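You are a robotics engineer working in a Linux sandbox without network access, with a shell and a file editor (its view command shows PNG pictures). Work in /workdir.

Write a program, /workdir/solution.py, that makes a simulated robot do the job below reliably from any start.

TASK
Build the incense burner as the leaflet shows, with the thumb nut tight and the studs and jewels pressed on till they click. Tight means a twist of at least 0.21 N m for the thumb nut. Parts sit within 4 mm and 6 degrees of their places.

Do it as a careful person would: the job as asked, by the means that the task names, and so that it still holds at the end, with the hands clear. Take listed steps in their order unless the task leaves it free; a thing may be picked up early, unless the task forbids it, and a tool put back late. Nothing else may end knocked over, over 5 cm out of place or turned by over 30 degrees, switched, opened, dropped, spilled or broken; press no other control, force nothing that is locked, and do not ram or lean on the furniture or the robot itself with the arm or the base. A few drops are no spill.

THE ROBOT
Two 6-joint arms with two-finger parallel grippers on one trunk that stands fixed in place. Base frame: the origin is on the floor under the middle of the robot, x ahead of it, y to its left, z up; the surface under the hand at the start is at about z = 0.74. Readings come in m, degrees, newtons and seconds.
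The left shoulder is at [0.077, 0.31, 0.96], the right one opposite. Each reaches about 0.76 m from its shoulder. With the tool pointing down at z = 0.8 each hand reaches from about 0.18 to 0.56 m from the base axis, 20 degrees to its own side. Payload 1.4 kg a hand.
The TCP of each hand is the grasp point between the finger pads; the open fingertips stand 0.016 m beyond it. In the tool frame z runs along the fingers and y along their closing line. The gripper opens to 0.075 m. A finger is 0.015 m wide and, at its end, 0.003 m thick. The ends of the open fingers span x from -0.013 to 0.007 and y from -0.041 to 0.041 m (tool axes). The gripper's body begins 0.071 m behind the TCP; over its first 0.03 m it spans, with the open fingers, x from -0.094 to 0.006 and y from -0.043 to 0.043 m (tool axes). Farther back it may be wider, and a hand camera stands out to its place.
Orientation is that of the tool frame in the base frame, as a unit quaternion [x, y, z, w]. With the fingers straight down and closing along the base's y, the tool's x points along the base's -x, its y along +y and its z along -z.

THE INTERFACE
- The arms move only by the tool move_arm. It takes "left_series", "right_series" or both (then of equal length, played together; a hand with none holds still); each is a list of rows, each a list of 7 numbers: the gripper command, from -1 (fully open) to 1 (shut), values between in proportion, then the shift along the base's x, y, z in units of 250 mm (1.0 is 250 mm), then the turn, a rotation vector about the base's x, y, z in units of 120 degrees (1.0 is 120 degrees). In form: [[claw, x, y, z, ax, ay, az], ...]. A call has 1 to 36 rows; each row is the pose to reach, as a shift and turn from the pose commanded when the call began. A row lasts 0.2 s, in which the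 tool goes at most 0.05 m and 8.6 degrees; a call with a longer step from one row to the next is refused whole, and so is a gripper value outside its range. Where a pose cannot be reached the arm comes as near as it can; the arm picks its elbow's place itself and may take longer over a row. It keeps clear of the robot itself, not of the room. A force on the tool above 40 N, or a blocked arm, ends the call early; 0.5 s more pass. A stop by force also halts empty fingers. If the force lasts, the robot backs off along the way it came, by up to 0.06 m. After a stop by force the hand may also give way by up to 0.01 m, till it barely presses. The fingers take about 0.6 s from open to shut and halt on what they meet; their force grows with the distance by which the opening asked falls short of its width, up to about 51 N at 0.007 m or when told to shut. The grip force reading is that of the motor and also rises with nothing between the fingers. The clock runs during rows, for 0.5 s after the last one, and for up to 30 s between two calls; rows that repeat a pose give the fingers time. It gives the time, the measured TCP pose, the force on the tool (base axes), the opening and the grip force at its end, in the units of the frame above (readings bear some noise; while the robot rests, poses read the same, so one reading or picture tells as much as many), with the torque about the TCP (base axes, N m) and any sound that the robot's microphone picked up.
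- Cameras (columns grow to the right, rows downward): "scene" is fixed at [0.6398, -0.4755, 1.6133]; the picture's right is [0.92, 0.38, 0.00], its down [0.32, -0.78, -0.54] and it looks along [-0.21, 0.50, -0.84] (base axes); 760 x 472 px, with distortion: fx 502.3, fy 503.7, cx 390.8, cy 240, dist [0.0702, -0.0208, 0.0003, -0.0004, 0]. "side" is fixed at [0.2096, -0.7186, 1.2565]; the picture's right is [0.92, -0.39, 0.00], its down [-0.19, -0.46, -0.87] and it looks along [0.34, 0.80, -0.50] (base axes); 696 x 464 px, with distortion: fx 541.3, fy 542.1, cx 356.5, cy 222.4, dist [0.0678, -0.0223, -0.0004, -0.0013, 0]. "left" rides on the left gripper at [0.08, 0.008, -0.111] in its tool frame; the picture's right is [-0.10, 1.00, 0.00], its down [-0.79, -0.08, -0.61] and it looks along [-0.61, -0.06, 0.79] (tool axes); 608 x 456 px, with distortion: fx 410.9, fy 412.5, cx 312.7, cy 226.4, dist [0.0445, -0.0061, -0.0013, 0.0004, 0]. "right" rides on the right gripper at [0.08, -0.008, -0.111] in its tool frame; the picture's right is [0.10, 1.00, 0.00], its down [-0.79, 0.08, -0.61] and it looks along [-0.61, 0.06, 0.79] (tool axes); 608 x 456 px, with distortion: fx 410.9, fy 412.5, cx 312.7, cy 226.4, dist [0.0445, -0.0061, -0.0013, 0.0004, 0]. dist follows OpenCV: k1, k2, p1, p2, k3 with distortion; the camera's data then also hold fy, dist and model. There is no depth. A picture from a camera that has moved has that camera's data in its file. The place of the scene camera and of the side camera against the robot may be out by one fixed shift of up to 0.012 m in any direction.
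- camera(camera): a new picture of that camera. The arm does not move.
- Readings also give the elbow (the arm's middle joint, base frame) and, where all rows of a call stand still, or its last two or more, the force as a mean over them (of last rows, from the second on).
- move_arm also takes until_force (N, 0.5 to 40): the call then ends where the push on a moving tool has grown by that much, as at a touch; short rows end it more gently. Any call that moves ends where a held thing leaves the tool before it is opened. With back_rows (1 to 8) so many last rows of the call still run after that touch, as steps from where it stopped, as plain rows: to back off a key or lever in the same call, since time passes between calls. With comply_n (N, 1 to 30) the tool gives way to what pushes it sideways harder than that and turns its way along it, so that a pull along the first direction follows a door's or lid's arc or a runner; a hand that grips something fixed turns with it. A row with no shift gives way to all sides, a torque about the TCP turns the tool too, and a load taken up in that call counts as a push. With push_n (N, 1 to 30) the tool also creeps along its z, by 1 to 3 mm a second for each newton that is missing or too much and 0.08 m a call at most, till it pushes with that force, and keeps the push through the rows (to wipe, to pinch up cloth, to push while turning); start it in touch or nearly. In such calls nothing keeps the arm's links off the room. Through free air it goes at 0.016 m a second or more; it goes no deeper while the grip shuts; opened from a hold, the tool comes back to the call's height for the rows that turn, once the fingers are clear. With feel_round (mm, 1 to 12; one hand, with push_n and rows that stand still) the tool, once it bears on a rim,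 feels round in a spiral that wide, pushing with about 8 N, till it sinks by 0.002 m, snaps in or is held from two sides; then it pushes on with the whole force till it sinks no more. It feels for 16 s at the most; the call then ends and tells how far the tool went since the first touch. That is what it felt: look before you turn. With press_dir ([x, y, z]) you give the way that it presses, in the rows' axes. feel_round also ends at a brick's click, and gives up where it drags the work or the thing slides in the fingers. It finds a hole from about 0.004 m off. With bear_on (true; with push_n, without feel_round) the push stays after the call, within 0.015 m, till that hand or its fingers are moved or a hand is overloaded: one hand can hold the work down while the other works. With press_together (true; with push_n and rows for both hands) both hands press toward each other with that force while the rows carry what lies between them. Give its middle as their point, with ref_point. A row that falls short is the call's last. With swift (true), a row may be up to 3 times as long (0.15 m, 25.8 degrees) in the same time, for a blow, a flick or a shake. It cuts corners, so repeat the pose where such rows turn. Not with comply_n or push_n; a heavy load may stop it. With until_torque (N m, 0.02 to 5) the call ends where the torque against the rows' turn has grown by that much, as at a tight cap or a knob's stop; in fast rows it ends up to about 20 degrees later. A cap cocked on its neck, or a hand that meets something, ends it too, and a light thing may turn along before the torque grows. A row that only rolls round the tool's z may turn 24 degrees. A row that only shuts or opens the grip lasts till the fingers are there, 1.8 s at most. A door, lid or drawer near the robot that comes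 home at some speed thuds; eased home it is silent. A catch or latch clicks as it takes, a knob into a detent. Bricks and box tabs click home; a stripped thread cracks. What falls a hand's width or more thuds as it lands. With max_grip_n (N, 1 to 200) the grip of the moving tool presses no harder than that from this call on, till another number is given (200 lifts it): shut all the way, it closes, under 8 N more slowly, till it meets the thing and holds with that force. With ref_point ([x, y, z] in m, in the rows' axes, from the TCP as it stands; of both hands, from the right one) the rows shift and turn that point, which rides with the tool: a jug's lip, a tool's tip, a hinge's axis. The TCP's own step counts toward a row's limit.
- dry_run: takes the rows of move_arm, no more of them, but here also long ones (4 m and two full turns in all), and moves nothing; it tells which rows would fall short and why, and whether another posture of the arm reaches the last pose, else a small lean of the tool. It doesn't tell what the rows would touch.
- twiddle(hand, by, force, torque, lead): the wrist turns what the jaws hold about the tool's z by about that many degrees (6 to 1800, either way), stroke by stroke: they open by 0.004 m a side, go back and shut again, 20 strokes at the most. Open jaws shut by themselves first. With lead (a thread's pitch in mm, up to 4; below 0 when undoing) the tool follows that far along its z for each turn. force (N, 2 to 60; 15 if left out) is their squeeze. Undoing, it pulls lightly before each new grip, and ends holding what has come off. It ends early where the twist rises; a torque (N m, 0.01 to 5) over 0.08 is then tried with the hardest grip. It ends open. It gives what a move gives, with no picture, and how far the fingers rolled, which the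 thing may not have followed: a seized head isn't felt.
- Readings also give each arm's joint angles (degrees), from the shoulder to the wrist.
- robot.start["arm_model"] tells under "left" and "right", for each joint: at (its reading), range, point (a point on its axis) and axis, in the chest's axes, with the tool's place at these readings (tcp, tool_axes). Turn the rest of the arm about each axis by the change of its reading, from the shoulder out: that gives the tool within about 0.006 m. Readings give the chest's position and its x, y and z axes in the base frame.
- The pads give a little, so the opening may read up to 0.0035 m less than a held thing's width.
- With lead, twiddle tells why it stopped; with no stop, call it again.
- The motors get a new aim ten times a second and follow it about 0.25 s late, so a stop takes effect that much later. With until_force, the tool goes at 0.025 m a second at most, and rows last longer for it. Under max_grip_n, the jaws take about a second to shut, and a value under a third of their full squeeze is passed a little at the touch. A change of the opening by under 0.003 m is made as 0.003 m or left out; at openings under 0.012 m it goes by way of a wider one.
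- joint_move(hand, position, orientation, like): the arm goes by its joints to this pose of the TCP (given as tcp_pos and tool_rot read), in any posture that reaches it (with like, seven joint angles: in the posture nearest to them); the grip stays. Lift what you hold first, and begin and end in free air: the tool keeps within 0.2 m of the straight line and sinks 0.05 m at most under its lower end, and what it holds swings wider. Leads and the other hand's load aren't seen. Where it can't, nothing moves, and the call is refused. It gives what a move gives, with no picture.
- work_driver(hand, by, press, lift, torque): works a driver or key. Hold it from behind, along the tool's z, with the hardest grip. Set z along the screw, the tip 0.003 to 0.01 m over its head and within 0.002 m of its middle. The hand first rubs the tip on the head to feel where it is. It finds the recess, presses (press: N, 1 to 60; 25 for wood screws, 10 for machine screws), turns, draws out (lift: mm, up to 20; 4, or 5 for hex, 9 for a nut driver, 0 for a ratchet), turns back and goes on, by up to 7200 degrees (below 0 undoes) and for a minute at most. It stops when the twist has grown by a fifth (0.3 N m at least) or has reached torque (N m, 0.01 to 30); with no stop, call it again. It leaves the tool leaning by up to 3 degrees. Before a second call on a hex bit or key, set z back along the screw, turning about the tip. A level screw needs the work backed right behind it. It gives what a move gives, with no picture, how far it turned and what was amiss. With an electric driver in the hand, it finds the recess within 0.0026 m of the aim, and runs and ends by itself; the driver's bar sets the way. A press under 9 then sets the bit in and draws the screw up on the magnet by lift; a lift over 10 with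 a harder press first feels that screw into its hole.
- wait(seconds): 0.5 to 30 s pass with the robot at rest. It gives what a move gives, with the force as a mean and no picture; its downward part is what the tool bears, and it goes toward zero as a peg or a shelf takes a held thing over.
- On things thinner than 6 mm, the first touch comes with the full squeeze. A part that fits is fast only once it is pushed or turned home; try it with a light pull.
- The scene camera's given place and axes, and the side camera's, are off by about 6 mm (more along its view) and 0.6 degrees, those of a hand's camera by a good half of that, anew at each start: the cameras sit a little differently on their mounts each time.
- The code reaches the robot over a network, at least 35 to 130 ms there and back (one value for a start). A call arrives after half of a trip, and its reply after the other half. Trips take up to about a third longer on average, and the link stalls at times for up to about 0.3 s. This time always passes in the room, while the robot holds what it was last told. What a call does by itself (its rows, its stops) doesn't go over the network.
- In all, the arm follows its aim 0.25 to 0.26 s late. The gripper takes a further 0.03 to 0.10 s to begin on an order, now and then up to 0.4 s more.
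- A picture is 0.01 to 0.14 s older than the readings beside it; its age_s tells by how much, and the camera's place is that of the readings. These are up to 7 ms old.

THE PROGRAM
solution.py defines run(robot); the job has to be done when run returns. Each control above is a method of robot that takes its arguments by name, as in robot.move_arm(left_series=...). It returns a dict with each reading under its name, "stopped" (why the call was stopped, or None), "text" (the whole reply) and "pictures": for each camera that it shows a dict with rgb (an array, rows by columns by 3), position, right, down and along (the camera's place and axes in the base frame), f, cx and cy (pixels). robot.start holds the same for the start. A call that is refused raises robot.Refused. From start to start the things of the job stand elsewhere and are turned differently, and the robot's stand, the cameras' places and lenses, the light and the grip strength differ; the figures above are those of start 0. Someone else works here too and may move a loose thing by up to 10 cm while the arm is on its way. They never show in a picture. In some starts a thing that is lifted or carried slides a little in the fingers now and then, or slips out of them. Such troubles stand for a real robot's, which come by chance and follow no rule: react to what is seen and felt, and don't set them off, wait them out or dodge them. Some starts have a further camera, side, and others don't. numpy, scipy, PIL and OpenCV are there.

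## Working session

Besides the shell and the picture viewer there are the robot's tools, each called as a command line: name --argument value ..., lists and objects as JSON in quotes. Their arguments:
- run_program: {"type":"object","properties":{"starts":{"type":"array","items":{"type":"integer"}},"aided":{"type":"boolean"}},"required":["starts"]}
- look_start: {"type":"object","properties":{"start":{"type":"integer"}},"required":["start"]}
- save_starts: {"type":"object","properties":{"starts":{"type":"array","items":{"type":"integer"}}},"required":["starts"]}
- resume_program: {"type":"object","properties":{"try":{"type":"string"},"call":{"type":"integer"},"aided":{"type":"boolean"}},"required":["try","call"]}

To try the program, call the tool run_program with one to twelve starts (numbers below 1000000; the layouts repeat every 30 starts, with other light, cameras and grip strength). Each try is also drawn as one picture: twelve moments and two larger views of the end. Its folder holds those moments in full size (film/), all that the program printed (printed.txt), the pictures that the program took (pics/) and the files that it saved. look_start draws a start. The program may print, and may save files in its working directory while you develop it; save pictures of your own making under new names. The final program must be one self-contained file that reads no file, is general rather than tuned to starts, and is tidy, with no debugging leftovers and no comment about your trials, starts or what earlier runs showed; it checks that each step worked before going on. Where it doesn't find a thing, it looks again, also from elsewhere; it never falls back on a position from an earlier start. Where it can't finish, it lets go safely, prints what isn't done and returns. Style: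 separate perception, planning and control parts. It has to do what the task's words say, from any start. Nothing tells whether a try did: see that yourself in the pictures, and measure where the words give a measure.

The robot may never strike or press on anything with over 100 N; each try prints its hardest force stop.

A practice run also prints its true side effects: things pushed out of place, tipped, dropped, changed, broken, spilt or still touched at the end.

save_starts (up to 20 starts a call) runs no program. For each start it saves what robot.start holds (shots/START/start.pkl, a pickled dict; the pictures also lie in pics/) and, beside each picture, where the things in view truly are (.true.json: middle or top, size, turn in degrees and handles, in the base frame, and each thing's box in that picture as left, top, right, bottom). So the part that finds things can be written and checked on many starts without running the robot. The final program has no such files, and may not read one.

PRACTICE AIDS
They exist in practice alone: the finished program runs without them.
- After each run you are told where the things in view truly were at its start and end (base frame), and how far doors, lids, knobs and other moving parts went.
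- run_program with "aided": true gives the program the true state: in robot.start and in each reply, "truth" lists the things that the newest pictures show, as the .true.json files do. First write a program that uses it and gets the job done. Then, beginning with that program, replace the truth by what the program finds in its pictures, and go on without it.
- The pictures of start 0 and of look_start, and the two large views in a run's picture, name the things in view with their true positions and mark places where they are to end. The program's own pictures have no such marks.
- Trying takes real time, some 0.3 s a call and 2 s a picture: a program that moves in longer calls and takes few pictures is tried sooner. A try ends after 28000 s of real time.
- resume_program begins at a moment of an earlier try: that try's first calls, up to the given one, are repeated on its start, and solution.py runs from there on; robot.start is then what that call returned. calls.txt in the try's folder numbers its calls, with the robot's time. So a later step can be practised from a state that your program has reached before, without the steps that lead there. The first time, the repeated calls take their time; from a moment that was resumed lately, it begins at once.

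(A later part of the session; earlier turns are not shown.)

```bash
cd /workdir && cat src/m_fitting.py
```

```text
# =============================================================================
# Control: fitting a part on its seat
# =============================================================================


class Fitting:
    """Sets a held part on its seat: aims by eye, feels for the way in, and lowers it."""

    ATTEMPTS = 7
    TRIES_PER_GRIP = 1
    AIM = 0.6 * MM
    REST_HEIGHT = 0.0

    def __init__(self, skills, side, seat, setting):
        self.skills, self.side, self.seat, self.setting = skills, side, seat, setting
        self.world, self.arms = skills.world, skills.arms
        self.load = skills.loads[side]
        self.thing = self.load.thing

    def tool_at(self, height, beside=(0, 0)):
        return self.seat.pose @ shift(*beside, height) @ self.setting.spin @ self.load.grasp.tool

    @property
    def height(self):
        return self.seat.error(self.thing)[2]

    def look(self):
        self.world.track(self.skills.confirm(self.side, self.world.foot), self.thing)

    def hover(self, above_gate, tolerance, beside=(0, 0)):
        self.arms.settle(self.side, self.tool_at(self.seat.gate + above_gate, beside), self.seat.away, tolerance, 1.8 * MM)

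    def sink(self, depth):
        self.arms.glide(self.side, moved(self.arms.aim[self.side], -self.seat.away * depth), 4)
        self.world.touched(self.side)

    def touch_down(self):
        self.sink(9 * MM)

    def bear_down(self):
        self.sink(9 * MM)

    def lift_off(self):
        self.sink(-18 * MM)

    def rub(self, width, rows=24):
        """Swings the aim across the seat's axis, ever wider and in ever new directions."""
        aim, first = self.arms.aim[self.side], self.skills.planner.random.uniform(0, 360)
        swings = [(self.seat.pose @ turn_z(first + 17 * row))[:3, 0] * width * (0.4 + 0.6 * row / rows)
                  * math.sin(row * math.pi / 2) for row in range(1, rows + 1)]
        self.arms.send(self.side, [moved(aim, swing) for swing in swings])

    def bears_on_gate(self):
        """Books that the part rests beside its way in, which tells how deep it lies in the fingers."""
        self.world.doubt_hold(self.thing)
        self.world.rests_at(self.thing, self.seat.base, self.seat.local @ shift(z=self.seat.gate))

    def is_in(self):
        return self.height < self.seat.gate - min(5 * MM, 0.3 * self.seat.gate)

    def enter(self):
        """Tries where the way in is seen, and then round about that place."""
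        for attempt in range(self.ATTEMPTS):
            self.hover(5 * MM, 2.5 * MM)
            self.look()
            self.hover(3 * MM, self.AIM, turn_z(144 * attempt)[:2, 0] * 1.3 * MM * (attempt > 1))
            self.touch_down()
            if not self.is_in():
                self.rub((4 + attempt % 3) * MM)
            self.bear_down()
            self.look()
            if self.is_in():
                return
            self.bears_on_gate()
            self.lift_off()
        raise Setback(f'the {self.thing.name} does not find its way in')

    def drive_home(self):
        if self.height > 12 * MM:
            self.arms.nudge(self.side, self.tool_at(6 * MM))
            self.world.touched(self.side)
            self.look()
        for attempt in range(4):
            if self.height > 0.8 * MM:
                self.arms.nudge(self.side, self.tool_at(-3 * MM))
                self.world.touched(self.side)
                self.look()
            if self.height < (2.5 + attempt) * MM:
                return
            self.rub(4 * MM, 12)
        raise Setback(f'the {self.thing.name} does not go down')

    def book_rest(self):
        """Takes the part to have dropped square onto its seat from where it was let go."""
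        seat, thing = self.seat, self.thing
        error = seat.error(thing)
        x, y = np.clip(error[:2], -seat.play, seat.play)
        rest = thing.shape.alike(seat.local @ shift(x, y, self.REST_HEIGHT) @ turn_z(math.degrees(error[5])), thing.local)
        across = min(0.7 * seat.play / MM, 2.2)
        sigmas = spread([across, across, 0.4 + 0.2 * self.REST_HEIGHT / MM], [0.4, 0.4, 2.5])
        self.world.belief.reset(thing, seat.base, rest, np.diag(sigmas ** 2))

    def run(self):
        self.skills.park(OTHER[self.side])
        self.skills.come_to(self.side, self.setting.tool, self.setting.lift, self.load.grasp.opened(8 * MM))
        self.look()
        self.load.tries += 1
        self.enter()
        self.drive_home()
        self.skills.let_go(self.side, self.seat.base)
        self.book_rest()
        self.world.touched(self.side)
        self.skills.back_off(self.side)
        self.skills.inspect(self.side, self.thing)


class Placing(Fitting):
    """For parts that lie loose in their seats: centres them by eye just over it, and lets go without pressing."""

    def enter(self):
        self.hover(5 * MM, 2 * MM)
        self.world.doubt_hold(self.thing)
        self.look()

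    def drive_home(self):
        for _ in range(3):
            self.arms.settle(self.side, self.tool_at(2 * MM), UP, self.AIM, 1.2 * MM)
            self.look()
            if self.height < 4 * MM and norm(self.seat.error(self.thing)[:2]) < 1.2 * MM:
                self.skills.open_up(self.side)
                return
        self.world.touched(self.side)
        raise Setback(f'the {self.thing.name} does not get to the middle of its seat')


class FineFitting(Fitting):
    """For small parts, which are brought down with a measured push."""

    LEAST_DEPTH = 1.7 * MM

    @property
    def aside(self):
        return norm(self.seat.error(self.thing)[:2])

    def bear(self, force, rise=0.0):
        self.arms.bear(self.side, self.seat.push(force), moved(self.arms.aim[self.side], self.seat.away * rise))
        self.world.touched(self.side)

    def touch_down(self):
        self.sink(8 * MM)
        self.bear(3, 4 * MM)

    def bear_down(self):
        self.bear(7, -2 * MM)

    def lift_off(self):
        self.bear(0)
        self.sink(-9 * MM)

    def is_in(self):
        return -3 * MM < self.height < self.seat.gate - self.LEAST_DEPTH and self.aside < 5.5 * MM

    def bears_on_gate(self):
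        if self.aside < 8.5 * MM and abs(self.height - self.seat.gate) < 5 * MM:
            super().bears_on_gate()

    def feel_depth(self):
        """Touches down beside the way in, to learn how deep the part lies in the fingers."""
        self.hover(3 * MM, 1.2 * MM, (0, -5.5 * MM))
        self.touch_down()
        self.look()
        self.bears_on_gate()
        self.lift_off()


class PressFitting(FineFitting):
    """Presses a part on till it clicks."""

    def drive_home(self):
        self.skills.press(self.side, self.thing, self.seat)
        if self.thing not in self.world.clicked:
            self.look()
            if not self.is_in():
                raise Setback(f'the {self.thing.name} has missed its seat')


class StudFitting(PressFitting):
    """A stud has come through two hands, so its place in the fingers is less sure, and a new grip is dear."""

    TRIES_PER_GRIP = 3

    def enter(self):
        self.feel_depth()
        super().enter()


class ScrewFitting(FineFitting):
    """Sets the thumb nut on the rod and turns it until the thread has it."""

    REST_HEIGHT = 5.5 * MM
    LEAST_DEPTH = 3.7 * MM

    def enter(self):
        self.arms.turn(self.side, self.seat.pose, Tightening.HALF_STROKE)
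        self.setting.spin = SHAPES['nut'].alike(np.eye(4), inverse(self.seat.pose) @ self.thing.pose)
        self.look()
        self.feel_depth()
        super().enter()

    def drive_home(self):
        with contextlib.suppress(Setback):
            self.arms.turn(self.side, self.seat.pose, -2 * Tightening.HALF_STROKE)
        self.bear(0)


class Reworking:
    """Takes hold of a part that sits on the work already."""

    def __init__(self, skills, thing, seat):
        self.skills, self.world, self.arms, self.thing, self.seat = skills, skills.world, skills.arms, thing, seat
        planner = skills.planner
        self.station = cheapest(
            planner.station(planner.obstacles(side, [thing]), seat, grasp, 10 * MM).then(grasp.cost, side=side, grasp=grasp)
            for side in SIDES for grasp in GRASPS[thing.name] if grasp.seats)
        if not self.station:
            raise Setback(f'no hand reaches the {thing.name}')
        self.side, self.grasp = self.station.side, self.station.grasp
        self.hand = self.world.hands[self.side]
        skills.park(OTHER[self.side])

    @property
    def hold(self):
        spin = self.thing.shape.alike(np.eye(4), inverse(self.thing.pose) @ self.seat.pose @ self.station.spin)
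        return self.side, self.thing, self.grasp.spun(spin), self.station.lift


class Lifting(Reworking):
    """Takes a part that sits amiss off its seat again."""

    def run(self):
        self.skills.take(*self.hold)
        self.skills.back_off(self.side)


class Pressing(Reworking):
    """Presses home a stud or a jewel that has not clicked, or has come undone again."""

    def run(self):
        self.skills.close_on(*self.hold)
        self.skills.press(self.side, self.thing, self.seat)
        self.skills.back_off(self.side)


class Twisting(Reworking):
    """Turns a part that sits on the rod, bearing on it so that the foot does not turn along."""

    def bear(self, force):
        self.arms.bear(self.side, self.seat.push(force))

    def turn(self, angle, **options):
        self.arms.turn(self.side, self.seat.pose, angle, **options)

    def look(self):
        self.world.touched(self.side)
        for thing in self.world.landmarks():
            self.world.belief.loosen(thing, sliding(0, 2.5))
        return self.skills.confirm(self.side, self.world.foot)


class Tightening(Twisting):
    """Runs the thumb nut down stroke by stroke, and tightens it."""

    HALF_STROKE = 90
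    STROKES = 22
    TOUCHING_TWIST, FINAL_TWIST = 0.12, 0.44
    LIGHT_PUSH = 6.0

    @property
    def twist(self):
        return self.arms.reply[f'{self.side}_wrist_torque'][2]

    def grip(self):
        """Winds the open hand back and takes hold of the nut."""
        nut = self.thing
        self.turn(self.HALF_STROKE + self.hand.joints[5])
        self.world.belief.loosen(nut, np.diag(spread([0, 0, 0.6], 0) ** 2))
        self.world.track(self.look(), nut)
        upright = self.seat.pose @ shift(z=self.seat.error(nut)[2])
        tool = nut.shape.alike(upright, self.hand.pose @ inverse(self.grasp.tool)) @ self.grasp.tool
        self.arms.settle(self.side, tool, UP, 1.5 * MM, 1.8 * MM)
        self.arms.set_gap(self.side, 0.0)
        if abs(self.hand.gap - self.grasp.width) > 4 * MM:
            raise Setback('the nut is not in the fingers')

    def quick_stroke(self):
        """Tells whether the nut has met the washer."""
        self.bear(self.LIGHT_PUSH)
        try:
            self.turn(-2 * self.HALF_STROKE, until_torque=self.TOUCHING_TWIST)
        except Setback:
            return True
        self.bear(0)
        return False

    def firm_stroke(self):
        """Turns on in small steps; tells whether the twist has come up to the final one."""
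        self.bear(self.seat.force)
        turned = 0.0
        while self.twist < self.FINAL_TWIST and turned < 2 * self.HALF_STROKE:
            step = 3.5 if self.twist > 0.18 else 6.5
            self.turn(-step)
            turned += step
        tight = self.twist >= self.FINAL_TWIST
        self.turn(5)
        self.bear(0)
        return tight

    def run(self):
        arms, side, opened = self.arms, self.side, self.grasp.opened(12 * MM)
        arms.gap_asked[side] = opened
        self.skills.come_to(side, self.station.tool, self.station.lift, opened)
        stages = [self.quick_stroke, self.firm_stroke]
        for _ in range(self.STROKES):
            self.grip()
            if stages[0]():
                del stages[0]
            arms.set_gap(side, opened)
            if not stages:
                self.look()
                self.skills.back_off(side)
                self.look()
                return
        raise Setback('the nut does not get tight')


class Squaring(Twisting):
    """Turns the capital, which the nut drags round within its play, back into line with the foot."""

    NEAR_ENOUGH = 1.5

    @property
    def askew(self):
        return math.degrees(self.seat.error(self.thing)[5])

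    def run(self):
        self.look()
        self.skills.close_on(*self.hold)
        self.bear(self.seat.force)
        self.look()
        step = 0.0
        for _ in range(8):
            if abs(self.askew) > self.NEAR_ENOUGH:
                step = -math.copysign(3, self.askew)
                self.turn(step)
                self.look()
        self.turn(-step)
        self.bear(0)
        self.skills.back_off(self.side)
        self.look()
```

```bash
cd /workdir && cat src/n_job.py; cat dev/x7.py; cat dev/build.sh
```

```text
# =============================================================================
# The job
# =============================================================================

ROD_TOP, THREAD_TOP = 143.5, 164


class Step:
    """A line of the leaflet: parts of one kind go to these places on another part. Lengths are millimetres."""

    def __init__(self, name, base, places, rise, gate, play, force=0, fitting=Fitting):
        self.name, self.base, self.places, self.fitting = name, base, places, fitting
        self.measures = rise * MM, gate * MM, play * MM, force

    def seats(self, world):
        """A part that lies loose on another is aimed halfway between that one's axis and the foot's."""
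        base = world.named(self.base)[0]
        to_axis = (world.foot.pose - base.pose)[:2, 3] @ base.pose[:2, :2] * (self.fitting is Placing)
        return [Seat(self.name, base, shift(*to_axis / 2) @ place, *self.measures) for place in self.places]


def on_rod(name, height, top=ROD_TOP, force=0, fitting=Fitting):
    return Step(name, 'foot', [at_mm(0, 0, height)], THREAD_TOP + 14 - height, top - height, 0.5, force, fitting)


CAPITAL, NUT = on_rod('capital', 119.7, ROD_TOP, 22), on_rod('nut', 151.7, THREAD_TOP, 22, ScrewFitting)
LEAFLET = [
    Step('stud', 'foot', [q @ STUD_SEAT for q in QUARTERS], 25, 9.9, 0.3, 32, StudFitting),
    Step('jewel', 'foot', [q @ JEWEL_SEAT for q in QUARTERS], 22, 6.4, 0.3, 32, PressFitting),
    on_rod('band', 44), on_rod('bead', 54), on_rod('band', 86), on_rod('neck', 96), CAPITAL,
    on_rod('washer', 145.7, THREAD_TOP), NUT,
    Step('body', 'capital', [at_mm(0, 0, 10)], 50, 16, 1.2),
    Step('liner', 'body', [at_mm(0, 0, 56.3)], 58, 8, 5.5, fitting=Placing),
    Step('grate', 'liner', [at_mm(0, 0, 3.6)], 55, 25, 3.6, fitting=Placing),
    Step('lid', 'liner', [at_mm(0, 0, 28.4)], 30, 7.6, 2.2, fitting=Placing),
]


class Job:
    MOVES_PER_CHORE = 20
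    MOST_REWORKS = 4
    MOST_ASIDE, MOST_ASKEW = 2.5 * MM, math.radians(2.7)

    def __init__(self, robot):
        self.skills = Skills(robot)
        self.world, self.planner = self.skills.world, self.skills.planner
        self.site, self.nut_tight, self.reworks = None, False, collections.Counter()
        self.latest, self.hemmed_in, self.doubted = None, set(), set()

    def picks(self, thing):
        return [pick for pick in self.planner.picks(thing) if pick.side in self.skills.free_sides()]

    def bring(self, side, seats):
        """Gets a held part into a hand that reaches one of the seats; gives that hand, the seat and the setting."""
        skills, planner = self.skills, self.planner
        load = skills.loads[side]
        setting = cheapest(planner.setting(load.thing, side, load.grasp, seat).then(0, seat=seat) for seat in seats)
        if setting:
            return setting.then(0, side=side)
        meeting = cheapest(planner.meeting(load.thing, side, load.grasp, seat) for seat in seats[:4] if load.tries < 5)
        if not meeting:
            return Option()
        skills.pass_over(side, meeting)
        load = skills.loads[OTHER[side]]
        return cheapest(planner.setting(load.thing, OTHER[side], load.grasp, seat).then(0, seat=seat, side=OTHER[side])
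                        for seat in seats)

    def put_aside(self, side, seats=()):
        thing = self.skills.loads[side].thing
        keep_clear = [] if self.site is None else [Thing(self.world.foot.shape, self.site)]
        spots = self.planner.free_spots(thing, [side], keep_clear)
        setting = self.bring(side, seats) or self.bring(side, self.planner.table_seats(thing, spots))
        if not setting:
            self.world.fallen.add(thing.name)
            setting = self.planner.makeshift(thing, side, self.skills.loads[side].grasp, spots)
        if not setting:
            raise Setback(f'there is no room to put the {thing.name} down')
        self.skills.lay_down(setting.side, setting)

    def move(self, option, what):
        if not option:
            raise Setback(f'the {what} cannot be taken')
        self.skills.pick(option.side, option.thing, option.grasp)
        if option.seat.base is None:
            self.put_aside(option.side, [option.seat])

    def clear_away(self, thing, keep_clear):
        planner, picks = self.planner, self.picks(thing)
        spots = planner.free_spots(thing, [cheapest(picks).side], [keep_clear], 3) if picks else []
        option = cheapest(planner.carry(picks, seat) for seat in planner.table_seats(thing, spots))
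        if not option:
            self.hemmed_in.add(thing)
        self.move(option, thing.name)

    def make_room(self, thing):
        """Moves away whatever lies nearest to a part that no hand gets at."""
        self.hemmed_in.add(thing)
        nearest = min((t for t in self.world.things if t.parent is None and t.name in GRASPS and t not in self.hemmed_in),
                      key=lambda t: norm((t.middle - thing.middle)[:2]) - t.shape.size)
        if nearest is self.world.foot:
            self.place_foot()
        else:
            self.clear_away(nearest, Thing(nearest.shape, nearest.pose))

    def place_foot(self, spins=None):
        """Stands the foot where both arms can work on it, once the parts that lie there are out of the way."""
        planner, foot = self.planner, self.world.foot
        site = planner.site(foot, self.hemmed_in)
        if not site:
            self.hemmed_in.clear()
            raise Setback('there is no room for the foot')
        self.site = site.pose
        for thing in site.in_the_way:
            self.clear_away(thing, Thing(foot.shape, site.pose))
        seat = Seat('foot', None, foot.shape.alike(site.pose, foot.pose), 2 * HOVER, spins=spins)
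        self.move(planner.carry(self.picks(foot), seat), 'foot')

    def turn_foot(self, seats):
        foot = self.world.foot
        standing, spins = foot.local, []
        for spin in QUARTERS[1:]:
            foot.local = standing @ spin
            spins += [spin] if any(map(self.planner.reaches, seats)) else []
        foot.local = standing
        self.place_foot(spins)

    def fetch(self, name, seats):
        planner = self.planner
        things = [thing for thing in self.world.named(name) if self.world.is_loose(thing)]
        if not things:
            return self.skills.search(name, seats if name in self.world.fallen else ())
        thing, picks = min(((thing, self.picks(thing)) for thing in things), key=lambda entry: cheapest(entry[1]).cost)
        option = cheapest(planner.straight(picks, seat) for seat in seats)
        if option.cost > 2 * STRAINED:
            option = planner.relay(thing, picks, seats[0]) or option or cheapest(picks).then(0, seat=seats[0])
        if option:
            return self.move(option, name)
        self.doubted ^= {name}
        if name not in self.doubted:
            return self.make_room(thing)
        self.skills.lose(thing)
        return self.skills.search(name)

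    def advance(self, step, seats):
        """Makes the next move toward filling one of the seats."""
        skills = self.skills
        for side, load in list(skills.loads.items()):
            if load.thing.name != step.name or load.tries >= step.fitting.TRIES_PER_GRIP:
                self.put_aside(side)
        if self.site is None or (step.base == 'foot' and norm((self.world.foot.pose - self.site)[:3, 3]) > 0.03):
            self.place_foot()
        handy = list(filter(self.planner.reaches, seats))
        if not handy and len(step.places) > 1:
            return self.turn_foot(seats)
        if not skills.loads:
            self.fetch(step.name, handy or seats)
        for side in list(skills.loads):
            setting = self.bring(side, handy or seats)
            if not setting:
                return self.put_aside(side)
            self.latest = skills.loads[setting.side].thing
            step.fitting(skills, setting.side, setting.seat, setting).run()
        return None

    def occupant(self, seat):
        return next((thing for thing in self.world.named(seat.name)
                     if thing.parent is seat.base and norm(seat.error(thing)[:3]) < 15 * MM), None)

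    def unclicked(self):
        return [thing for step in LEAFLET if issubclass(step.fitting, PressFitting) for thing in self.world.named(step.name)
                if thing.parent is self.world.foot and thing not in self.world.clicked]

    def rework(self, kind, seat):
        self.reworks[self.occupant(seat)] += 1
        kind(self.skills, self.occupant(seat), seat).run()

    def tighten(self, seat):
        Tightening(self.skills, self.occupant(seat), seat).run()
        self.nut_tight = True

    def sits_amiss(self, thing, seat):
        error = seat.error(thing)
        return norm(error[:3]) > self.MOST_ASIDE or norm(error[3:]) > self.MOST_ASKEW

    def chores(self):
        """Yields what is still to be done, in the leaflet's order: words for it, a method and its arguments."""
        for step in LEAFLET:
            seats = step.seats(self.world)
            for seat, thing in zip(seats, map(self.occupant, seats)):
                if thing is not None and self.reworks[thing] < self.MOST_REWORKS:
                    if thing in self.unclicked():
                        yield f'press a {step.name} home', self.rework, (Pressing, seat)
                    elif thing is self.latest and step.base != 'foot' and self.sits_amiss(thing, seat):
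                        yield f'set the {step.name} right', self.rework, (Lifting, seat)
            empty = [seat for seat in seats if self.occupant(seat) is None]
            if empty:
                yield f'fit {len(empty)} more {step.name}', self.advance, (step, empty)
            if step is NUT:
                if not self.nut_tight:
                    yield 'tighten the nut', self.tighten, seats
                seat, = CAPITAL.seats(self.world)
                capital = self.occupant(seat)
                if (abs(seat.error(capital)[5]) > self.MOST_ASKEW and self.world.riders(capital) == [capital]
                        and self.reworks[capital] < self.MOST_REWORKS):
                    yield 'square up the capital', self.rework, (Squaring, seat)

    def build(self):
        """Works through the chores; after a setback it clears up and goes about the chore another way."""
        moves, trouble = collections.Counter(), None
        for words in iter(lambda: next(self.chores(), [None])[0], None):
            if moves[words] == self.MOVES_PER_CHORE:
                raise Setback(f'could not {words}: {trouble}')
            self.planner.unrest = 0.4 * moves[words]
            moves[words] += 1
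            try:
                self.skills.recover()
                for _, method, arguments in itertools.islice(self.chores(), 1):
                    method(*arguments)
            except Setback as setback:
                trouble = setback

    def withdraw(self):
        """Puts down whatever is still held, and takes the hands clear of the work."""
        for _ in range(5):
            try:
                self.skills.recover()
                for side in list(self.skills.loads):
                    self.put_aside(side)
                for side in SIDES:
                    self.skills.park(side)
                return
            except Setback:
                self.planner.unrest += 0.4


def run(robot):
    job = Job(robot)
    try:
        job.skills.survey()
        job.build()
        print('The incense burner is built.', *(f'One {thing.name} has not clicked.' for thing in job.unclicked()))
    except Setback as setback:
        print(f'The incense burner is not finished from this step of the leaflet on: {setback}.')
    job.withdraw()
Job.MOVES_PER_CHORE=10
def experiment(robot):
    if robot.start['t']>1: job=resume(robot)[0]
    else: job=Job(robot);job.skills.survey()
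    while True:
        try: job.build();say('ALL DONE');break
        except Setback as e:
            if LEAFLET[0].name in('stud','jewel') and LEAFLET[0].name in str(e).split(':')[0]: say('SKIP');del LEAFLET[0]
            else: say('GAVE UP');break
    job.withdraw();checkpoint((job,),'end')
#!/bin/sh
cd /workdir && cat src/*.py dev/hooks.py "$@" > solution.py && python -m py_compile solution.py
```

```bash
cd /workdir && cat src/h_world.py src/i_routes.py
```

```text
def behind_balls(eye, points, balls):
    """Which points are hidden from the eye by any of the balls."""
    sight, centres = points - eye, balls[:, :3] - eye
    length = np.linalg.norm(sight, axis=1, keepdims=True)
    along = (sight / length) @ centres.T
    return (((centres ** 2).sum(1) - along ** 2 < balls[:, 3] ** 2) & (along > 0) & (along < length)).any(1)


def sliding(shift_mm, turn_deg):
    """Covariance of a thing that may slide and turn on a level support."""
    return np.diag(spread([shift_mm, shift_mm, 0], [0, 0, turn_deg]) ** 2)


class World:
    """The arms, the cameras, the things and the table, as far as the pictures have shown them."""

    CELL = 0.01
    MODEL_ERROR = np.diag(spread(0.25, 0.15) ** 2)
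    JOINT_PLAY = np.diag(np.radians([0.05, 0.03, 0.03, 0.08, 0.15, 0.15]) ** 2)
    JOINT_DRIFT = np.eye(6) * math.radians(0.12) ** 2
    LEAST_MERIT = 0.45

    def __init__(self):
        self.belief = Belief()
        self.hands = {side: Hand(side) for side in SIDES}
        for hand in self.hands.values():
            self.belief.add(hand.parent, np.diag(spread([8, 8, 3.5], 0.6) ** 2))
            self.belief.add(hand, np.diag(np.radians([0.3, 0.5, 0.5, 2.9, 1.7, 2.5]) ** 2))
        self.cameras, self.candidates, self.things = {}, [], []
        self.foot, self.fallen, self.clicked = None, set(), set()
        axes = [np.arange(low, high, self.CELL) for low, high in WORK_AREA.T]
        self.cells = np.stack(np.meshgrid(*axes, [TABLE_Z], indexing='ij'), -1)[:, :, 0]
        self.seen_bare = np.zeros(self.cells.shape[:2], int)

    def read_arm(self, side, joints, gap):
        hand = self.hands[side]
        travel = np.abs(joints - hand.joints).max()
        hand.gap = gap
        hand.read(joints)
        self.belief.loosen(hand, min(1.0, travel / 0.3) * self.JOINT_PLAY + min(1.0, travel / 40) * self.JOINT_DRIFT)
        self.belief.loosen(hand.parent, min(1.0, travel / 40) * np.diag(spread(0.6, 0) ** 2))

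    def touched(self, side):
        """Allows for what a touch on the work does to the arm's joints, the foot and the square parts on it."""
        self.belief.loosen(self.hands[side], 6 * self.JOINT_PLAY + self.JOINT_DRIFT)
        for thing in self.landmarks():
            self.belief.loosen(thing, sliding(0.7 if thing is self.foot else 0.25, 0.7))

    def hear(self, sound):
        """Books a click, or the pop with which it comes undone, for the stud or jewel that is nearest to a hand."""
        parts = [thing for thing in self.named('stud') + self.named('jewel')
                 if thing.parent is not None and (thing in self.clicked) == (sound == 'pop')]
        parts.sort(key=lambda thing: min(norm(thing.middle - hand.pose[:3, 3]) for hand in self.hands.values()))
        self.clicked ^= set(parts[:1])

    def add_camera(self, picture, mount=None):
        if mount is None:
            frame, sigmas = Frame(None, picture.nominal), spread(8, 0.6)
        else:
            frame, sigmas = Frame(self.hands[picture.name], mount), spread(0.15, 0.03)
        self.cameras[picture.name] = self.belief.add(frame, np.diag(sigmas ** 2))

    def named(self, name):
        return [thing for thing in self.things if thing.name == name]

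    def is_loose(self, thing):
        return thing.parent is None and thing is not self.foot

    def riders(self, frame):
        return [thing for thing in self.things if thing.rides_on(frame)]

    def landmarks(self):
        """The foot, and those parts on it that show how it stands."""
        return [thing for thing in self.riders(self.foot) if thing.shape.period]

    def missing(self):
        return [name for name, count in COUNTS.items() if len(self.named(name)) < count]

    def _other_arms(self, picture):
        return np.concatenate([hand.balls() for side, hand in self.hands.items() if side != picture.name])

    def _outline_source(self, picture, shape, others):
        """A function from a pose in the camera's frame to those edges of the shape that are in sight."""
        camera, balls = self.cameras[picture.name].pose, self._other_arms(picture) + [0, 0, 0, 1.2 * MM]
        eye = camera[:3, 3]

        def outline_at(pose):
            model = shape.outline(inverse(pose)[:3, 3])
            points = apply(camera @ pose, model[0])
            seen = picture.shows(apply(pose, model[0])) & ~behind_balls(eye, points, balls)
            lifted = points + unit(eye - points) * 1.5 * MM
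            for other in others:
                near = seen & behind_balls(eye, eye + 2 * (points - eye), np.append(other.middle, other.shape.size)[None])
                if near.any():
                    to_other = inverse(other.pose)
                    seen[near] = ~other.shape.hides(apply(to_other, eye), apply(to_other, lifted[near]))
            return [column[seen] for column in model]
        return outline_at

    def fit(self, picture, thing, slack=0.0):
        """Fits a thing's outline near its expected pose; `slack` is a covariance that widens the search."""
        self.belief.loosen(thing, slack)
        expected, covariance = self.belief.expect(thing, self.cameras[picture.name])
        self.belief.loosen(thing, -slack)
        if picture.shows(apply(expected, thing.shape.cloud)).sum() < 4:
            return None
        others = [other for other in self.things if other is not thing]
        return fit_outline(picture, self._outline_source(picture, thing.shape, others), expected,
                           covariance + self.MODEL_ERROR)

    def accept(self, picture, thing, fit):
        soften = np.linalg.inv(np.eye(6) + fit.information @ self.MODEL_ERROR / 4)
        pose = thing.shape.alike(fit.pose, inverse(self.cameras[picture.name].pose) @ thing.pose)
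        self.belief.observe(thing, self.cameras[picture.name], pose, soften @ fit.information, soften @ fit.pull)

    def _upset(self, thing):
        """How a thing might have been displaced by chance: slid in the fingers, or pushed on its support."""
        if isinstance(thing.parent, Hand):
            slide = np.append(thing.parent.pose[2, :3] * [3 * MM, 0, 3 * MM], np.zeros(3))
            return np.outer(slide, slide) + self.slack(thing, spread([1, 0.3, 1], [2, 8, 2]))
        return lying_spread(thing.shape, thing.pose, 5, 6) if thing.parent is None else None

    def track(self, picture, thing):
        """Updates a thing from a picture; tells whether it was seen about where it should be."""
        fit, upset = self.fit(picture, thing), self._upset(thing)
        merit = fit.merit if fit else 0.0
        if merit < 0.7 and upset is not None:
            wider = self.fit(picture, thing, upset)
            if wider and wider.merit > max(merit, self.LEAST_MERIT - 0.05) + 0.09 + 3 / wider.count:
                fit, merit = wider, wider.merit
                self.belief.loosen(thing, upset)
        if merit > self.LEAST_MERIT:
            self.accept(picture, thing, fit)
        return merit > self.LEAST_MERIT

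    def track_foot(self, picture):
        return any([self.track(picture, thing) for thing in self.landmarks()])

    def rests_at(self, thing, base, plane):
        """Takes in that a thing's origin lies in the xy plane of a pose on another thing."""
        self.belief.observe(thing, base, plane, np.pad(np.outer(plane[:3, 2], plane[:3, 2]), (0, 3)) / (0.2 * MM) ** 2)

    def table_view(self, picture):
        camera = self.cameras[picture.name].pose
        blocked = np.zeros((picture.height, picture.width), np.uint8)
        for *centre, radius in carried(inverse(camera), self._other_arms(picture)):
            if centre[2] > 0.6 * norm(centre):
                pixel = picture.project(np.array(centre))
                cv2.circle(blocked, (int(pixel[0]), int(pixel[1])), int(picture.focal[0] * radius / centre[2] + 3), 1, -1)
        return TableView(picture, camera, blocked > 0)

    def tilts(self, name):
        return USUAL_TILTS.get(name, (0,)) + (FALLEN_TILTS.get(name, ()) if name in self.fallen else ())

    def _examine(self, picture, view, shape, proposed, through):
        """Fits a proposal's outline, that of a tilted part in its likeliest lies; gives the score and the fit."""
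        camera, best = self.cameras[picture.name], (0.0, None)
        lies = view.likely_lies(shape, self.tilts(shape.name), through) if is_tilted(proposed) else [(1, proposed, through)]
        for rating, rest, ray in lies:
            trial = Thing(shape, moved(rest, view.places(shape, rest, ray)))
            self.belief.add(trial, lying_spread(shape, rest, 100, 15 if shape.size < 0.02 else 7))
            pose, covariance = self.belief.expect(trial, camera)
            self.belief.remove(trial)
            information = np.linalg.inv(covariance + self.MODEL_ERROR)
            information[:3, :3] += (np.eye(3) - np.outer(ray, ray)) / (shape.radius / 9 + 1 * MM) ** 2
            others = [other for other in self.things if norm(other.middle - trial.middle) > 0.8 * other.shape.size + 0.01]
            fit = fit_outline(picture, self._outline_source(picture, shape, others), pose, np.linalg.inv(information), 2)
            if fit is not None:
                score = fit.merit * rating ** 2 * math.sqrt(view.colour_score(shape, view.camera @ fit.pose))
                best = max(best, (score, fit), key=lambda entry: entry[0])
        return best

    def lies_otherwise(self, picture, thing):
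        """Whether a near picture shows a tilted part turned otherwise than was thought; if so, that is booked."""
        view, shape = self.table_view(picture), thing.shape
        ray = unit(apply(inverse(view.camera) @ thing.pose, shape.bulk.mean(0)))
        score, fit = self._examine(picture, view, shape, thing.pose, ray)
        turned = score > self.LEAST_MERIT and angle_between((view.camera @ fit.pose)[:3, 2], thing.pose[:3, 2]) > 20
        if turned:
            self.lay(thing, view.camera @ fit.pose, 10, 20)
            self.accept(picture, thing, fit)
        return turned

    def _enter(self, picture, shape, score, fit):
        """Books a recognised part, as a known one if one lies there."""
        camera = self.cameras[picture.name]
        pose, look = camera.pose @ fit.pose, picture.focal[0] * shape.radius / norm(fit.pose[:3, 3])
        for thing in self.candidates:
            if thing.shape is shape and self.is_loose(thing):
                expected, covariance = self.belief.expect(thing, camera)
                away = twist_between(expected, shape.alike(fit.pose, expected))
                if norm(away[:3]) < 3 * math.sqrt(np.trace(covariance[:3, :3])) + shape.radius + 5 * MM:
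                    break
        else:
            thing = self.belief.add(Thing(shape, pose), lying_spread(shape, pose, 50, 20))
            self.candidates.append(thing)
            away, covariance = np.zeros(6), 0
        agrees = away @ np.linalg.solve(covariance + np.diag(spread(1.5, 2) ** 2), away) < 25
        if not thing.evidence or (not agrees and look > 0.7 * thing.closest_look):
            self.lay(thing, pose, 50, 20)
            agrees = True
        if agrees:
            self.accept(picture, thing, fit)
        thing.evidence += score ** 3 * min(look, 25)
        thing.closest_look = max(thing.closest_look, look)

    def lay(self, thing, pose, shift_mm, turn_deg):
        """Takes a thing to lie on the table, in the resting pose that is nearest to `pose`."""
        shape, tilt = thing.shape, angle_between(pose[:3, 2], UP)
        tilt = min(USUAL_TILTS.get(shape.name, (0,)) + FALLEN_TILTS.get(shape.name, ()), key=lambda t: abs(t - tilt))
        rest = resting(shape, tilt, heading(pose[:3, 0] if tilt in (0, 180) else pose[:3, 2]))
        rest = shape.alike(moved(rest, apply(pose, shape.centre) * [1, 1, 0]), pose)
        self.belief.reset(thing, None, rest, lying_spread(shape, rest, shift_mm, turn_deg))

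    def seize(self, thing, hand, tool):
        """Takes a thing to be held: the pads centre it and square it up. `tool` is the grasp in its frame."""
        self.belief.attach(thing, hand)
        pad = shift(*PAD)
        squared = np.array([0, 1, 0, 1, 0, 1])
        error = twist_between(pad, thing.local @ tool @ pad) * squared
        pose = pad @ inverse(twisted(pad, error)) @ thing.local
        self.belief.loosen(thing, self.slack(thing, spread([0.4, 5, 0.4], [6, 1.2, 6])))
        to_pad = lever(PAD - thing.local[:3, 3])
        self.belief.observe(thing, hand, pose, to_pad.T @ np.diag(squared / spread(0.2, 1) ** 2) @ to_pad)

    def doubt_hold(self, thing):
        """Allows for a held thing lying nearer to its hand's camera, or farther from it, than was thought."""
        sight = np.append(unit((thing.local - self.cameras[thing.parent.side].local)[:3, 3]), np.zeros(3))
        give = self.slack(thing, spread([0.6, 0.1, 0.6], [0.5, 1.5, 0.5]))
        self.belief.loosen(thing, np.outer(sight, sight) * (2 * MM) ** 2 + give)

    @staticmethod
    def slack(thing, sigmas):
        """Covariance of a held thing that may shift and turn about the pads."""
        from_pad = lever(thing.local[:3, 3] - PAD)
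        return from_pad @ np.diag(sigmas ** 2) @ from_pad.T

    def _choose_things(self):
        """Keeps the best-attested candidates that neither overlap nor exceed the kit's counts."""
        self.things = []
        for thing in sorted(self.candidates, key=lambda t: (self.is_loose(t), -t.evidence)):
            overlaps = self.is_loose(thing) and any(
                other.parent is None and norm((other.middle - thing.middle)[:2])
                < 0.7 * (min(other.shape.high[:2]) + min(thing.shape.high[:2])) for other in self.things)
            if not overlaps and len(self.named(thing.name)) < COUNTS[thing.name]:
                self.things.append(thing)

    def forget(self, thing):
        self.candidates.remove(thing)
        self.belief.remove(thing)
        self._choose_things()

    def drop_vanished(self, view):
        """Forgets loose things in whose place the picture shows bare table."""
        for thing in list(filter(self.is_loose, self.candidates)):
            _, covariance = self.belief.expect(thing, self.cameras[view.picture.name])
            certain = np.trace(covariance[:3, :3]) < (0.7 * thing.shape.radius) ** 2
            if certain and view.bare((apply(thing.pose, thing.shape.cloud) * 3 + thing.middle) / 4).mean() > 0.9:
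                self.forget(thing)

    def detect(self, picture):
        """Finds the parts that lie on the table; a kind that has fallen may lie any way up."""
        known = [thing for thing in self.things if not self.is_loose(thing)
                 or (thing.evidence > 5 and thing.shape.size > 0.03 and self.track(picture, thing))]
        view, camera = self.table_view(picture), self.cameras[picture.name]
        unexplained = view.open.copy()
        for thing in known:
            if apply(inverse(view.camera), thing.middle)[2] > thing.shape.size:
                view.cover(thing.shape, thing.pose)
        proposals = [(shape, rest, ray) for name, shape in SHAPES.items() for tilt in self.tilts(name)
                     for rest, ray in view.proposals(shape, tilt, COUNTS[name] + 2)
                     if sum(not self.is_loose(t) for t in self.named(name)) < COUNTS[name]]
        while proposals:
            poses = [moved(rest, view.places(shape, rest, ray)) for shape, rest, ray in proposals]
            colours = np.array([view.colour_score(p[0], pose) for p, pose in zip(proposals, poses)])
            first = np.argmax((colours > 0.35) * (colours + 4 * np.array([p[0].radius for p in proposals])))
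            if colours[first] <= 0.35:
                break
            shape, _, ray = proposals[first]
            cone = 0.7 * shape.radius / norm(poses[first][:3, 3] - view.camera[:3, 3])
            rivals = [i for i, p in enumerate(proposals) if norm(p[2] - ray) < cone and colours[i] > 0.72 * colours[first]]
            (score, fit), shape = max(((self._examine(picture, view, *proposals[i]), proposals[i][0]) for i in rivals),
                                      key=lambda entry: entry[0][0])
            proposals = [p for i, p in enumerate(proposals) if i not in rivals and colours[i] > 0.2]
            if score > self.LEAST_MERIT:
                view.cover(shape, view.camera @ fit.pose)
                self._enter(picture, shape, score, fit)
                self._choose_things()
                view.camera = camera.pose
        view.open = unexplained
        self.drop_vanished(view)

    def shows_on(self, picture, seat):
        """Whether a picture shows a part on a seat that was thought empty; if so, that is booked."""
        thing = Thing(SHAPES[seat.name], seat.local)
        thing.parent = seat.base
        self.candidates.append(self.belief.add(thing, np.diag(spread(1, [0.5, 0.5, 2]) ** 2)))
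        fit = self.fit(picture, thing)
        if fit and fit.count > 50 and fit.merit > 0.57:
            self.accept(picture, thing, fit)
            self._choose_things()
        else:
            self.forget(thing)
        return thing in self.things

    def find_foot(self, picture):
        """Looks round its last place for the foot, which may bear parts by now; tells whether it was found."""
        foot, view, last = self.foot, self.table_view(picture), self.foot.pose
        found = []
        for rest, ray in view.proposals(foot.shape, 0, 3):
            foot.local = foot.shape.alike(moved(rest, view.places(foot.shape, rest, ray)), last)
            fit = self.fit(picture, foot, sliding(10, 7)) if norm((foot.pose - last)[:3, 3]) < 0.2 else None
            if fit and fit.merit > 0.55 and fit.count > 100 and view.colour_score(foot.shape, view.camera @ fit.pose) > 0.3:
                found.append((fit, foot.pose))
        foot.local = last
        if found:
            fit, pose = max(found, key=lambda entry: entry[0].merit)
            self.lay(foot, pose, 12, 7)
            self.accept(picture, foot, fit)
        return bool(found)

    def map_table(self, picture):
        self.seen_bare += self.table_view(picture).bare(self.cells)

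    def table_top(self):
        """Which cells were seen bare or with a part on them."""
        top = self.seen_bare > 0
        for thing in self.things:
            top |= (np.linalg.norm(self.cells[..., :2] - thing.middle[:2], axis=-1) < thing.shape.radius) & (thing.evidence > 4)
        return top


# =============================================================================
# Planning: clearance and routes
# =============================================================================

PARKED = np.array([0.0, -15, 117.5, 77.5, 0, 0])


class Room:
    """The table's edges, the walls beside it and the leaflet on it, from where bare table was seen."""

    LEAFLET_WIDTH, LEAFLET_TOP, LEAFLET_LEAN = 0.40, 1.03, math.radians(28)

    def __init__(self, world):
        bare = cv2.morphologyEx(world.table_top().astype(np.uint8), cv2.MORPH_OPEN, np.ones((3, 3), np.uint8))
        xs, ys = world.cells[:, 0, 0], world.cells[0, :, 1]
        self.near = xs[np.argmax(bare.sum(1) > 25)]
        columns = np.flatnonzero(bare.sum(0) > 6)
        self.right, self.left = (ys[columns[0]], ys[columns[-1]]) if len(columns) else (-0.35, 0.45)
        far = np.maximum((bare * xs[:, None]).max(0), 0.64)
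        width = round(self.LEAFLET_WIDTH / world.CELL)
        starts = [i for i in range(len(ys) - width) if self.right <= ys[i] <= self.left - self.LEAFLET_WIDTH]
        fronts = np.array([np.percentile(far[i:i + width], 90) for i in starts] or [0.64])
        self.front = fronts.min()
        blocked = ys[starts][fronts < self.front + 0.015] if starts else np.array([-1.0, 1.0])
        self.leaflet = blocked.min(), blocked.max() + self.LEAFLET_WIDTH

    def holds(self, x, y, radius):
        """Whether something that wide has room on the table there."""
        return self.near + radius < x < self.front - radius and self.right + radius < y < self.left - radius

    def distance(self, points):
        x, y, z = points.T
        sides = np.minimum(y - min(self.right - 0.05, -0.40), max(self.left + 0.02, 0.46) - y)
        leaflet = np.maximum.reduce([
            (self.front - x) * math.cos(self.LEAFLET_LEAN) + (z - TABLE_Z) * math.sin(self.LEAFLET_LEAN),
            self.leaflet[0] - y, y - self.leaflet[1], z - self.LEAFLET_TOP])
        return np.minimum.reduce([sides, leaflet, body_distance(points)])


def ball_gaps(balls, others):
    """For each ball, its distance to the nearest of the others."""
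    a, b = balls[:, :3], others[:, :3]
    squares = (a * a).sum(1)[:, None] + (b * b).sum(1) - 2 * a @ b.T
    return (np.sqrt(np.maximum(squares, 0)) - others[:, 3]).min(1) - balls[:, 3]


def cloud_balls(shape, pose):
    return np.column_stack([apply(pose, shape.cloud), np.zeros(len(shape.cloud))])


class Obstacles:
    """What one arm has to keep clear of, with the other arm where it is or at the joints given."""

    def __init__(self, world, room, side, but=(), other_joints=None):
        self.hand, self.room = world.hands[side], room
        self.other_arm = world.hands[OTHER[side]].balls(other_joints)
        self.other_arm[FINGERS:, 3] += ARM_GUARD
        self.things = [(inverse(thing.pose), thing.shape, thing.middle) for thing in world.things
                       if thing not in but and not thing.rides_on(self.hand)]
        self.load = np.concatenate([np.zeros((0, 4))] + [
            cloud_balls(thing.shape, inverse(self.hand.pose) @ thing.pose) for thing in world.riders(self.hand)])

    def gaps(self, balls):
        """For the balls of an arm, fingers first: the distance to the nearest obstacle other than the table top."""
        centres, radii = balls[:, :3], balls[:, 3]
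        distance = self.room.distance(centres)
        for to_local, shape, middle in self.things:
            near = ((centres - middle) ** 2).sum(1) < (shape.size + radii + 0.04) ** 2
            if near.any():
                distance[near] = np.minimum(distance[near], shape.distance(apply(to_local, centres[near])))
        gaps = np.minimum(distance - radii, ball_gaps(balls, self.other_arm))
        limbs = slice(FINGERS, len(self.other_arm))
        gaps[limbs] = np.minimum(gaps[limbs], ball_gaps(balls[limbs], self.other_arm[:FINGERS]) - ARM_GUARD)
        return gaps

    def clearance(self, joints):
        balls = np.concatenate([self.hand.balls(joints), carried(self.hand.pose_at(joints), self.load)])
        return min(self.gaps(balls).min(), (balls[:, 2] - balls[:, 3]).min() - TABLE_Z,
                   2 * body_room(self.hand.side, joints, self.hand.gap))


def joint_distance(a, b):
    """Roughly how far the hand's parts move between two postures."""
    return norm(np.radians(b - a) * [0.45, 0.45, 0.4, 0.24, 0.17, 0.13])


def way_into_the_open(obstacles, joints, margin):
    """Short steps, each the one that gains most room, by which an arm gets out of a tight place."""
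    way = [joints]
    while len(way) < 6 and obstacles.clearance(way[-1]) < 0.04:
        pose = obstacles.hand.pose_at(way[-1])
        steps = [way[-1] + step * 0.025 / joint_distance(0, step) for step in np.concatenate([np.eye(6), -np.eye(6)])]
        steps += [obstacles.hand.joints_for(moved(pose, step * 0.025)) for step in np.concatenate([np.eye(3), -np.eye(3)])]
        steps = [step for step in steps if step is not None and joint_margin(step) > margin]
        best = max([way[-1]] + steps, key=obstacles.clearance)
        if best is way[-1]:
            break
        way.append(best)
    return way[1:]


def ways_up(obstacles, joints):
    """Ways, as lists of postures, on which a route may leave a posture or, backwards, arrive at it."""
    hand, ways = obstacles.hand, [[]]
    margin = np.clip(joint_margin(joints) - 0.5, 2, 12)
    escape = way_into_the_open(obstacles, joints, margin)
    for before, height in [([], 0.04), ([], 0.09), (escape, 0.0), (escape, 0.12), (escape, 0.22)]:
        pose = hand.pose_at((before or [joints])[-1])
        inward = unit((arm_base(hand.side) - pose[:3, 3]) * [1, 1, 0])
        raised = [hand.joints_for(moved(pose, (UP + inward * back) * height), margin) for back in (0, 0.3, 0.6, 1.0, 1.6)]
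        ways += [before + [posture] for posture in raised if posture is not None][:1]
    return ways


def plan_route(obstacles, goal):
    """Postures to pass through on a clear way to the goal, or None; a roomy way is preferred."""
    start = obstacles.hand.joints
    ends = [(joints, obstacles.clearance(joints) - 3 * MM) for joints in (start, goal)]

    @functools.cache
    def passable(a, b, margin):
        postures = np.linspace(a, b, int(joint_distance(np.array(a), np.array(b)) / 0.018) + 3)[1:]
        return all(obstacles.clearance(joints) > min(margin, *(gap + 9 * margin * joint_distance(end, joints) for end, gap in ends))
                   for joints in postures)

    def length(route):
        return sum(joint_distance(a, b) + 0.03 for a, b in zip(route, route[1:]))

    if passable(tuple(start), tuple(goal), 0.022):
        return [goal]
    drawn_in = [[np.concatenate([end[:1], bent, [0, end[5]]]) for end in (start, goal)]
                for bent in ((15, 85, 55), (-5, 90, 70), (-15, 110, 70), (-10, 100, 10))]
    routes = sorted(([start] + up + over + down[::-1] + [goal]
                     for up, down in itertools.product(ways_up(obstacles, start), ways_up(obstacles, goal))
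                     for over in [[]] + drawn_in + [[(a + b) / 2] for a, b in drawn_in]), key=length)
    return next((route[1:] for margin in (0.022, 0.008) for route in routes
                 if all(passable(tuple(a), tuple(b), margin) for a, b in zip(route, route[1:]))), None)
```

```bash
cd /workdir && cat dev/lg.sh; N=60 W=220 dev/lg.sh 030_start170 765 830
```

```text
#!/bin/bash
# lg.sh run from to [exclude regex]
awk -v a=$2 -v b=$3 'match($0,/^\[[0-9]+\]/){n=substr($0,2,RLENGTH-2)+0} n>=a&&n<=b' /workdir/runs/$1/log.txt | grep -v "allow a turn\|~~\|\^^" | grep -v "${4:-zzzz}" | tr -s ' ' | sed 's/\[ /[/g;s/ \]/]/g;s/\. / /g;s/\.\]/]/g' | cut -c1-${W:-170} | head -${N:-70}
[767] fit right foot None
[767] fit right foot None
[767] fit right nut n179 sup 0.57 surprise 1.2 [-1.6 0.5 -0.1 0 -0.1 0]
[767] fit right nut n179 sup 0.58 surprise 0.9 [-1.9 0.4 0.4 0 -0.3 0]
[768] nudge r [1.2 -2.4 27.4] -> [0.9 0.4 1.3 0.1 -0.2 -0.1] F [1.4, 0.2, -0.1]
[769] fit right foot None
[769] fit right foot None
[769] fit right nut n179 sup 0.57 surprise 1.2 [-0.3 0.1 0.6 0 -0.2 0]
[769] fit right nut n179 sup 0.57 surprise 1.2 [-0.6 0 0.8 0 -0.3 0]
[770] nudge r [1.3 0.3 10.7] -> [0.3 0.3 -0.1 0.2 -0.3 -0.1] F [0.4, 0.0, -0.3]
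[771] gap r 0.0 -> 27.7 56.5
[772] fit right nut n164 sup 0.55 surprise 3.0 [1.7 0.2 -0.5 -0.8 1.9 0]
[772] fit right nut n163 sup 0.60 surprise 2.9 [3.5 0.9 -1.7 -0.7 1.7 0]
[774] fit right nut n164 sup 0.59 surprise 1.6 [1 0.2 -0.6 -0 -0.2 0]
[774] fit right nut n162 sup 0.64 surprise 2.4 [2.8 1 -1.8 0.1 -0.6 0]
[775] TEXT move_arm stopped in row 6 (right hand): the held thing left the tool; the commanded pose is now the measured one ['stopped in row 6 (right hand): the held thing left the tool; the commanded pose is now the mea
[775] ## SETBACK the right arm was stopped (stopped in row 6 (right hand): the held thing left the tool; the commanded pose is now the measured one)
[775] ## search nut
[777] fit right body None
[777] fit right body None
[777] fit right strip None
[777] fit right strip None
[777] fit right liner None
[777] fit right liner None
[777] fit right lid None
[777] fit right lid None
[777] ## move nut left cost 8.7 tilt 50 [524 -115 754] to [380 -120 740]
[781] fit left foot None
[781] fit left foot None
[781] fit left nut n129 sup 0.69 surprise 3.0 [2.9 -2.1 -5.6 0.4 -0.1 0.9]
[781] fit left nut n129 sup 0.71 surprise 2.9 [3.3 -2.3 -6.9 0.6 -0.1 1.2]
[781] ## SETBACK the nut lies another way round
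[781] ## move nut right cost 7.4 tilt 50 [529 -112 754] to [400 200 740]
[786] fit right foot None
[786] fit right foot None
[786] fit right nut n129 sup 0.51 surprise 2.7 [0.6 2.6 -5.4 -0.1 0 -0.7]
[786] fit right nut n129 sup 0.51 surprise 2.2 [0.6 2.6 -5.3 -0 0 -1.3]
[787] nudge r [-7 -3.4 30.2] -> [1.9 0.4 5.8 0.5 -0.1 -0] F [-0.2, -1.1, 0.6]
[788] fit right foot None
[788] fit right foot None
[788] fit right nut n129 sup 0.55 surprise 3.3 [-2.2 0.8 -1.5 0.1 -0 0.7]
[788] fit right nut n106 sup 0.59 surprise 1.9 [-5.8 1.2 -0.9 0.4 -0.1 4]
[789] nudge r [3.8 -0.3 7.2] -> [2.9 0 6.4 0.4 -0.1 -0.4] F [-2.6, -1.8, 6.0]
[790] nudge r [2.9 0 6.4] -> [2.7 -0.2 6.4 0.6 -0 -0.3] F [-2.8, -1.8, 10.6]
[791] nudge r [2.7 -0.2 6.4] -> [2.5 -0.1 6.2 0.6 -0 -0.3] F [-3.8, -2.2, 11.5]
[792] nudge r [2.5 -0.1 6.2] -> [2.5 0.1 6.1 0.5 -0.2 -0.2] F [-1.6, -3.3, 12.4]
[793] nudge r [0 0.5 15.8] -> [0.7 0.1 15 1 0.9 -0.2] F [-8.0, -4.6, 21.2]
[794] nudge r [0.7 0.1 15] -> [1.5 -0.1 14 1.1 1 -0.5] F [-10.6, -6.4, 27.1]
[795] nudge r [1.5 -0.1 14] -> [2.3 -0.9 14.1 1.8 1.5 -0.8] F [-13.3, -8.2, 32.2]
[795] ## SETBACK the nut is not in the fingers
[796] ## move nut right cost 6.4 tilt 50 [530 -111 754] to [378 56 892]
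[798] fit right foot None
[798] fit right foot None
[798] fit right nut n129 sup 0.51 surprise 1.1 [0.4 -0.2 0.4 0.5 -0.1 0.5]
[798] fit right nut n129 sup 0.51 surprise 1.2 [0.4 -0.2 0.4 0.6 -0.1 0.6]
[799] nudge r [-6.6 1.1 21.5] -> [-0.4 0.8 6.9 -0.1 -0.7 -0.3] F [-1.8, -0.9, 2.4]
[800] fit right foot None
[800] fit right foot None
[800] fit right nut n129 sup 0.52 surprise 1.9 [0.2 -1.1 -0.7 0.1 -0 0.3]
[800] fit right nut n129 sup 0.56 surprise 1.2 [-2.5 -0.8 -1.3 0.1 -0 1.8]
```

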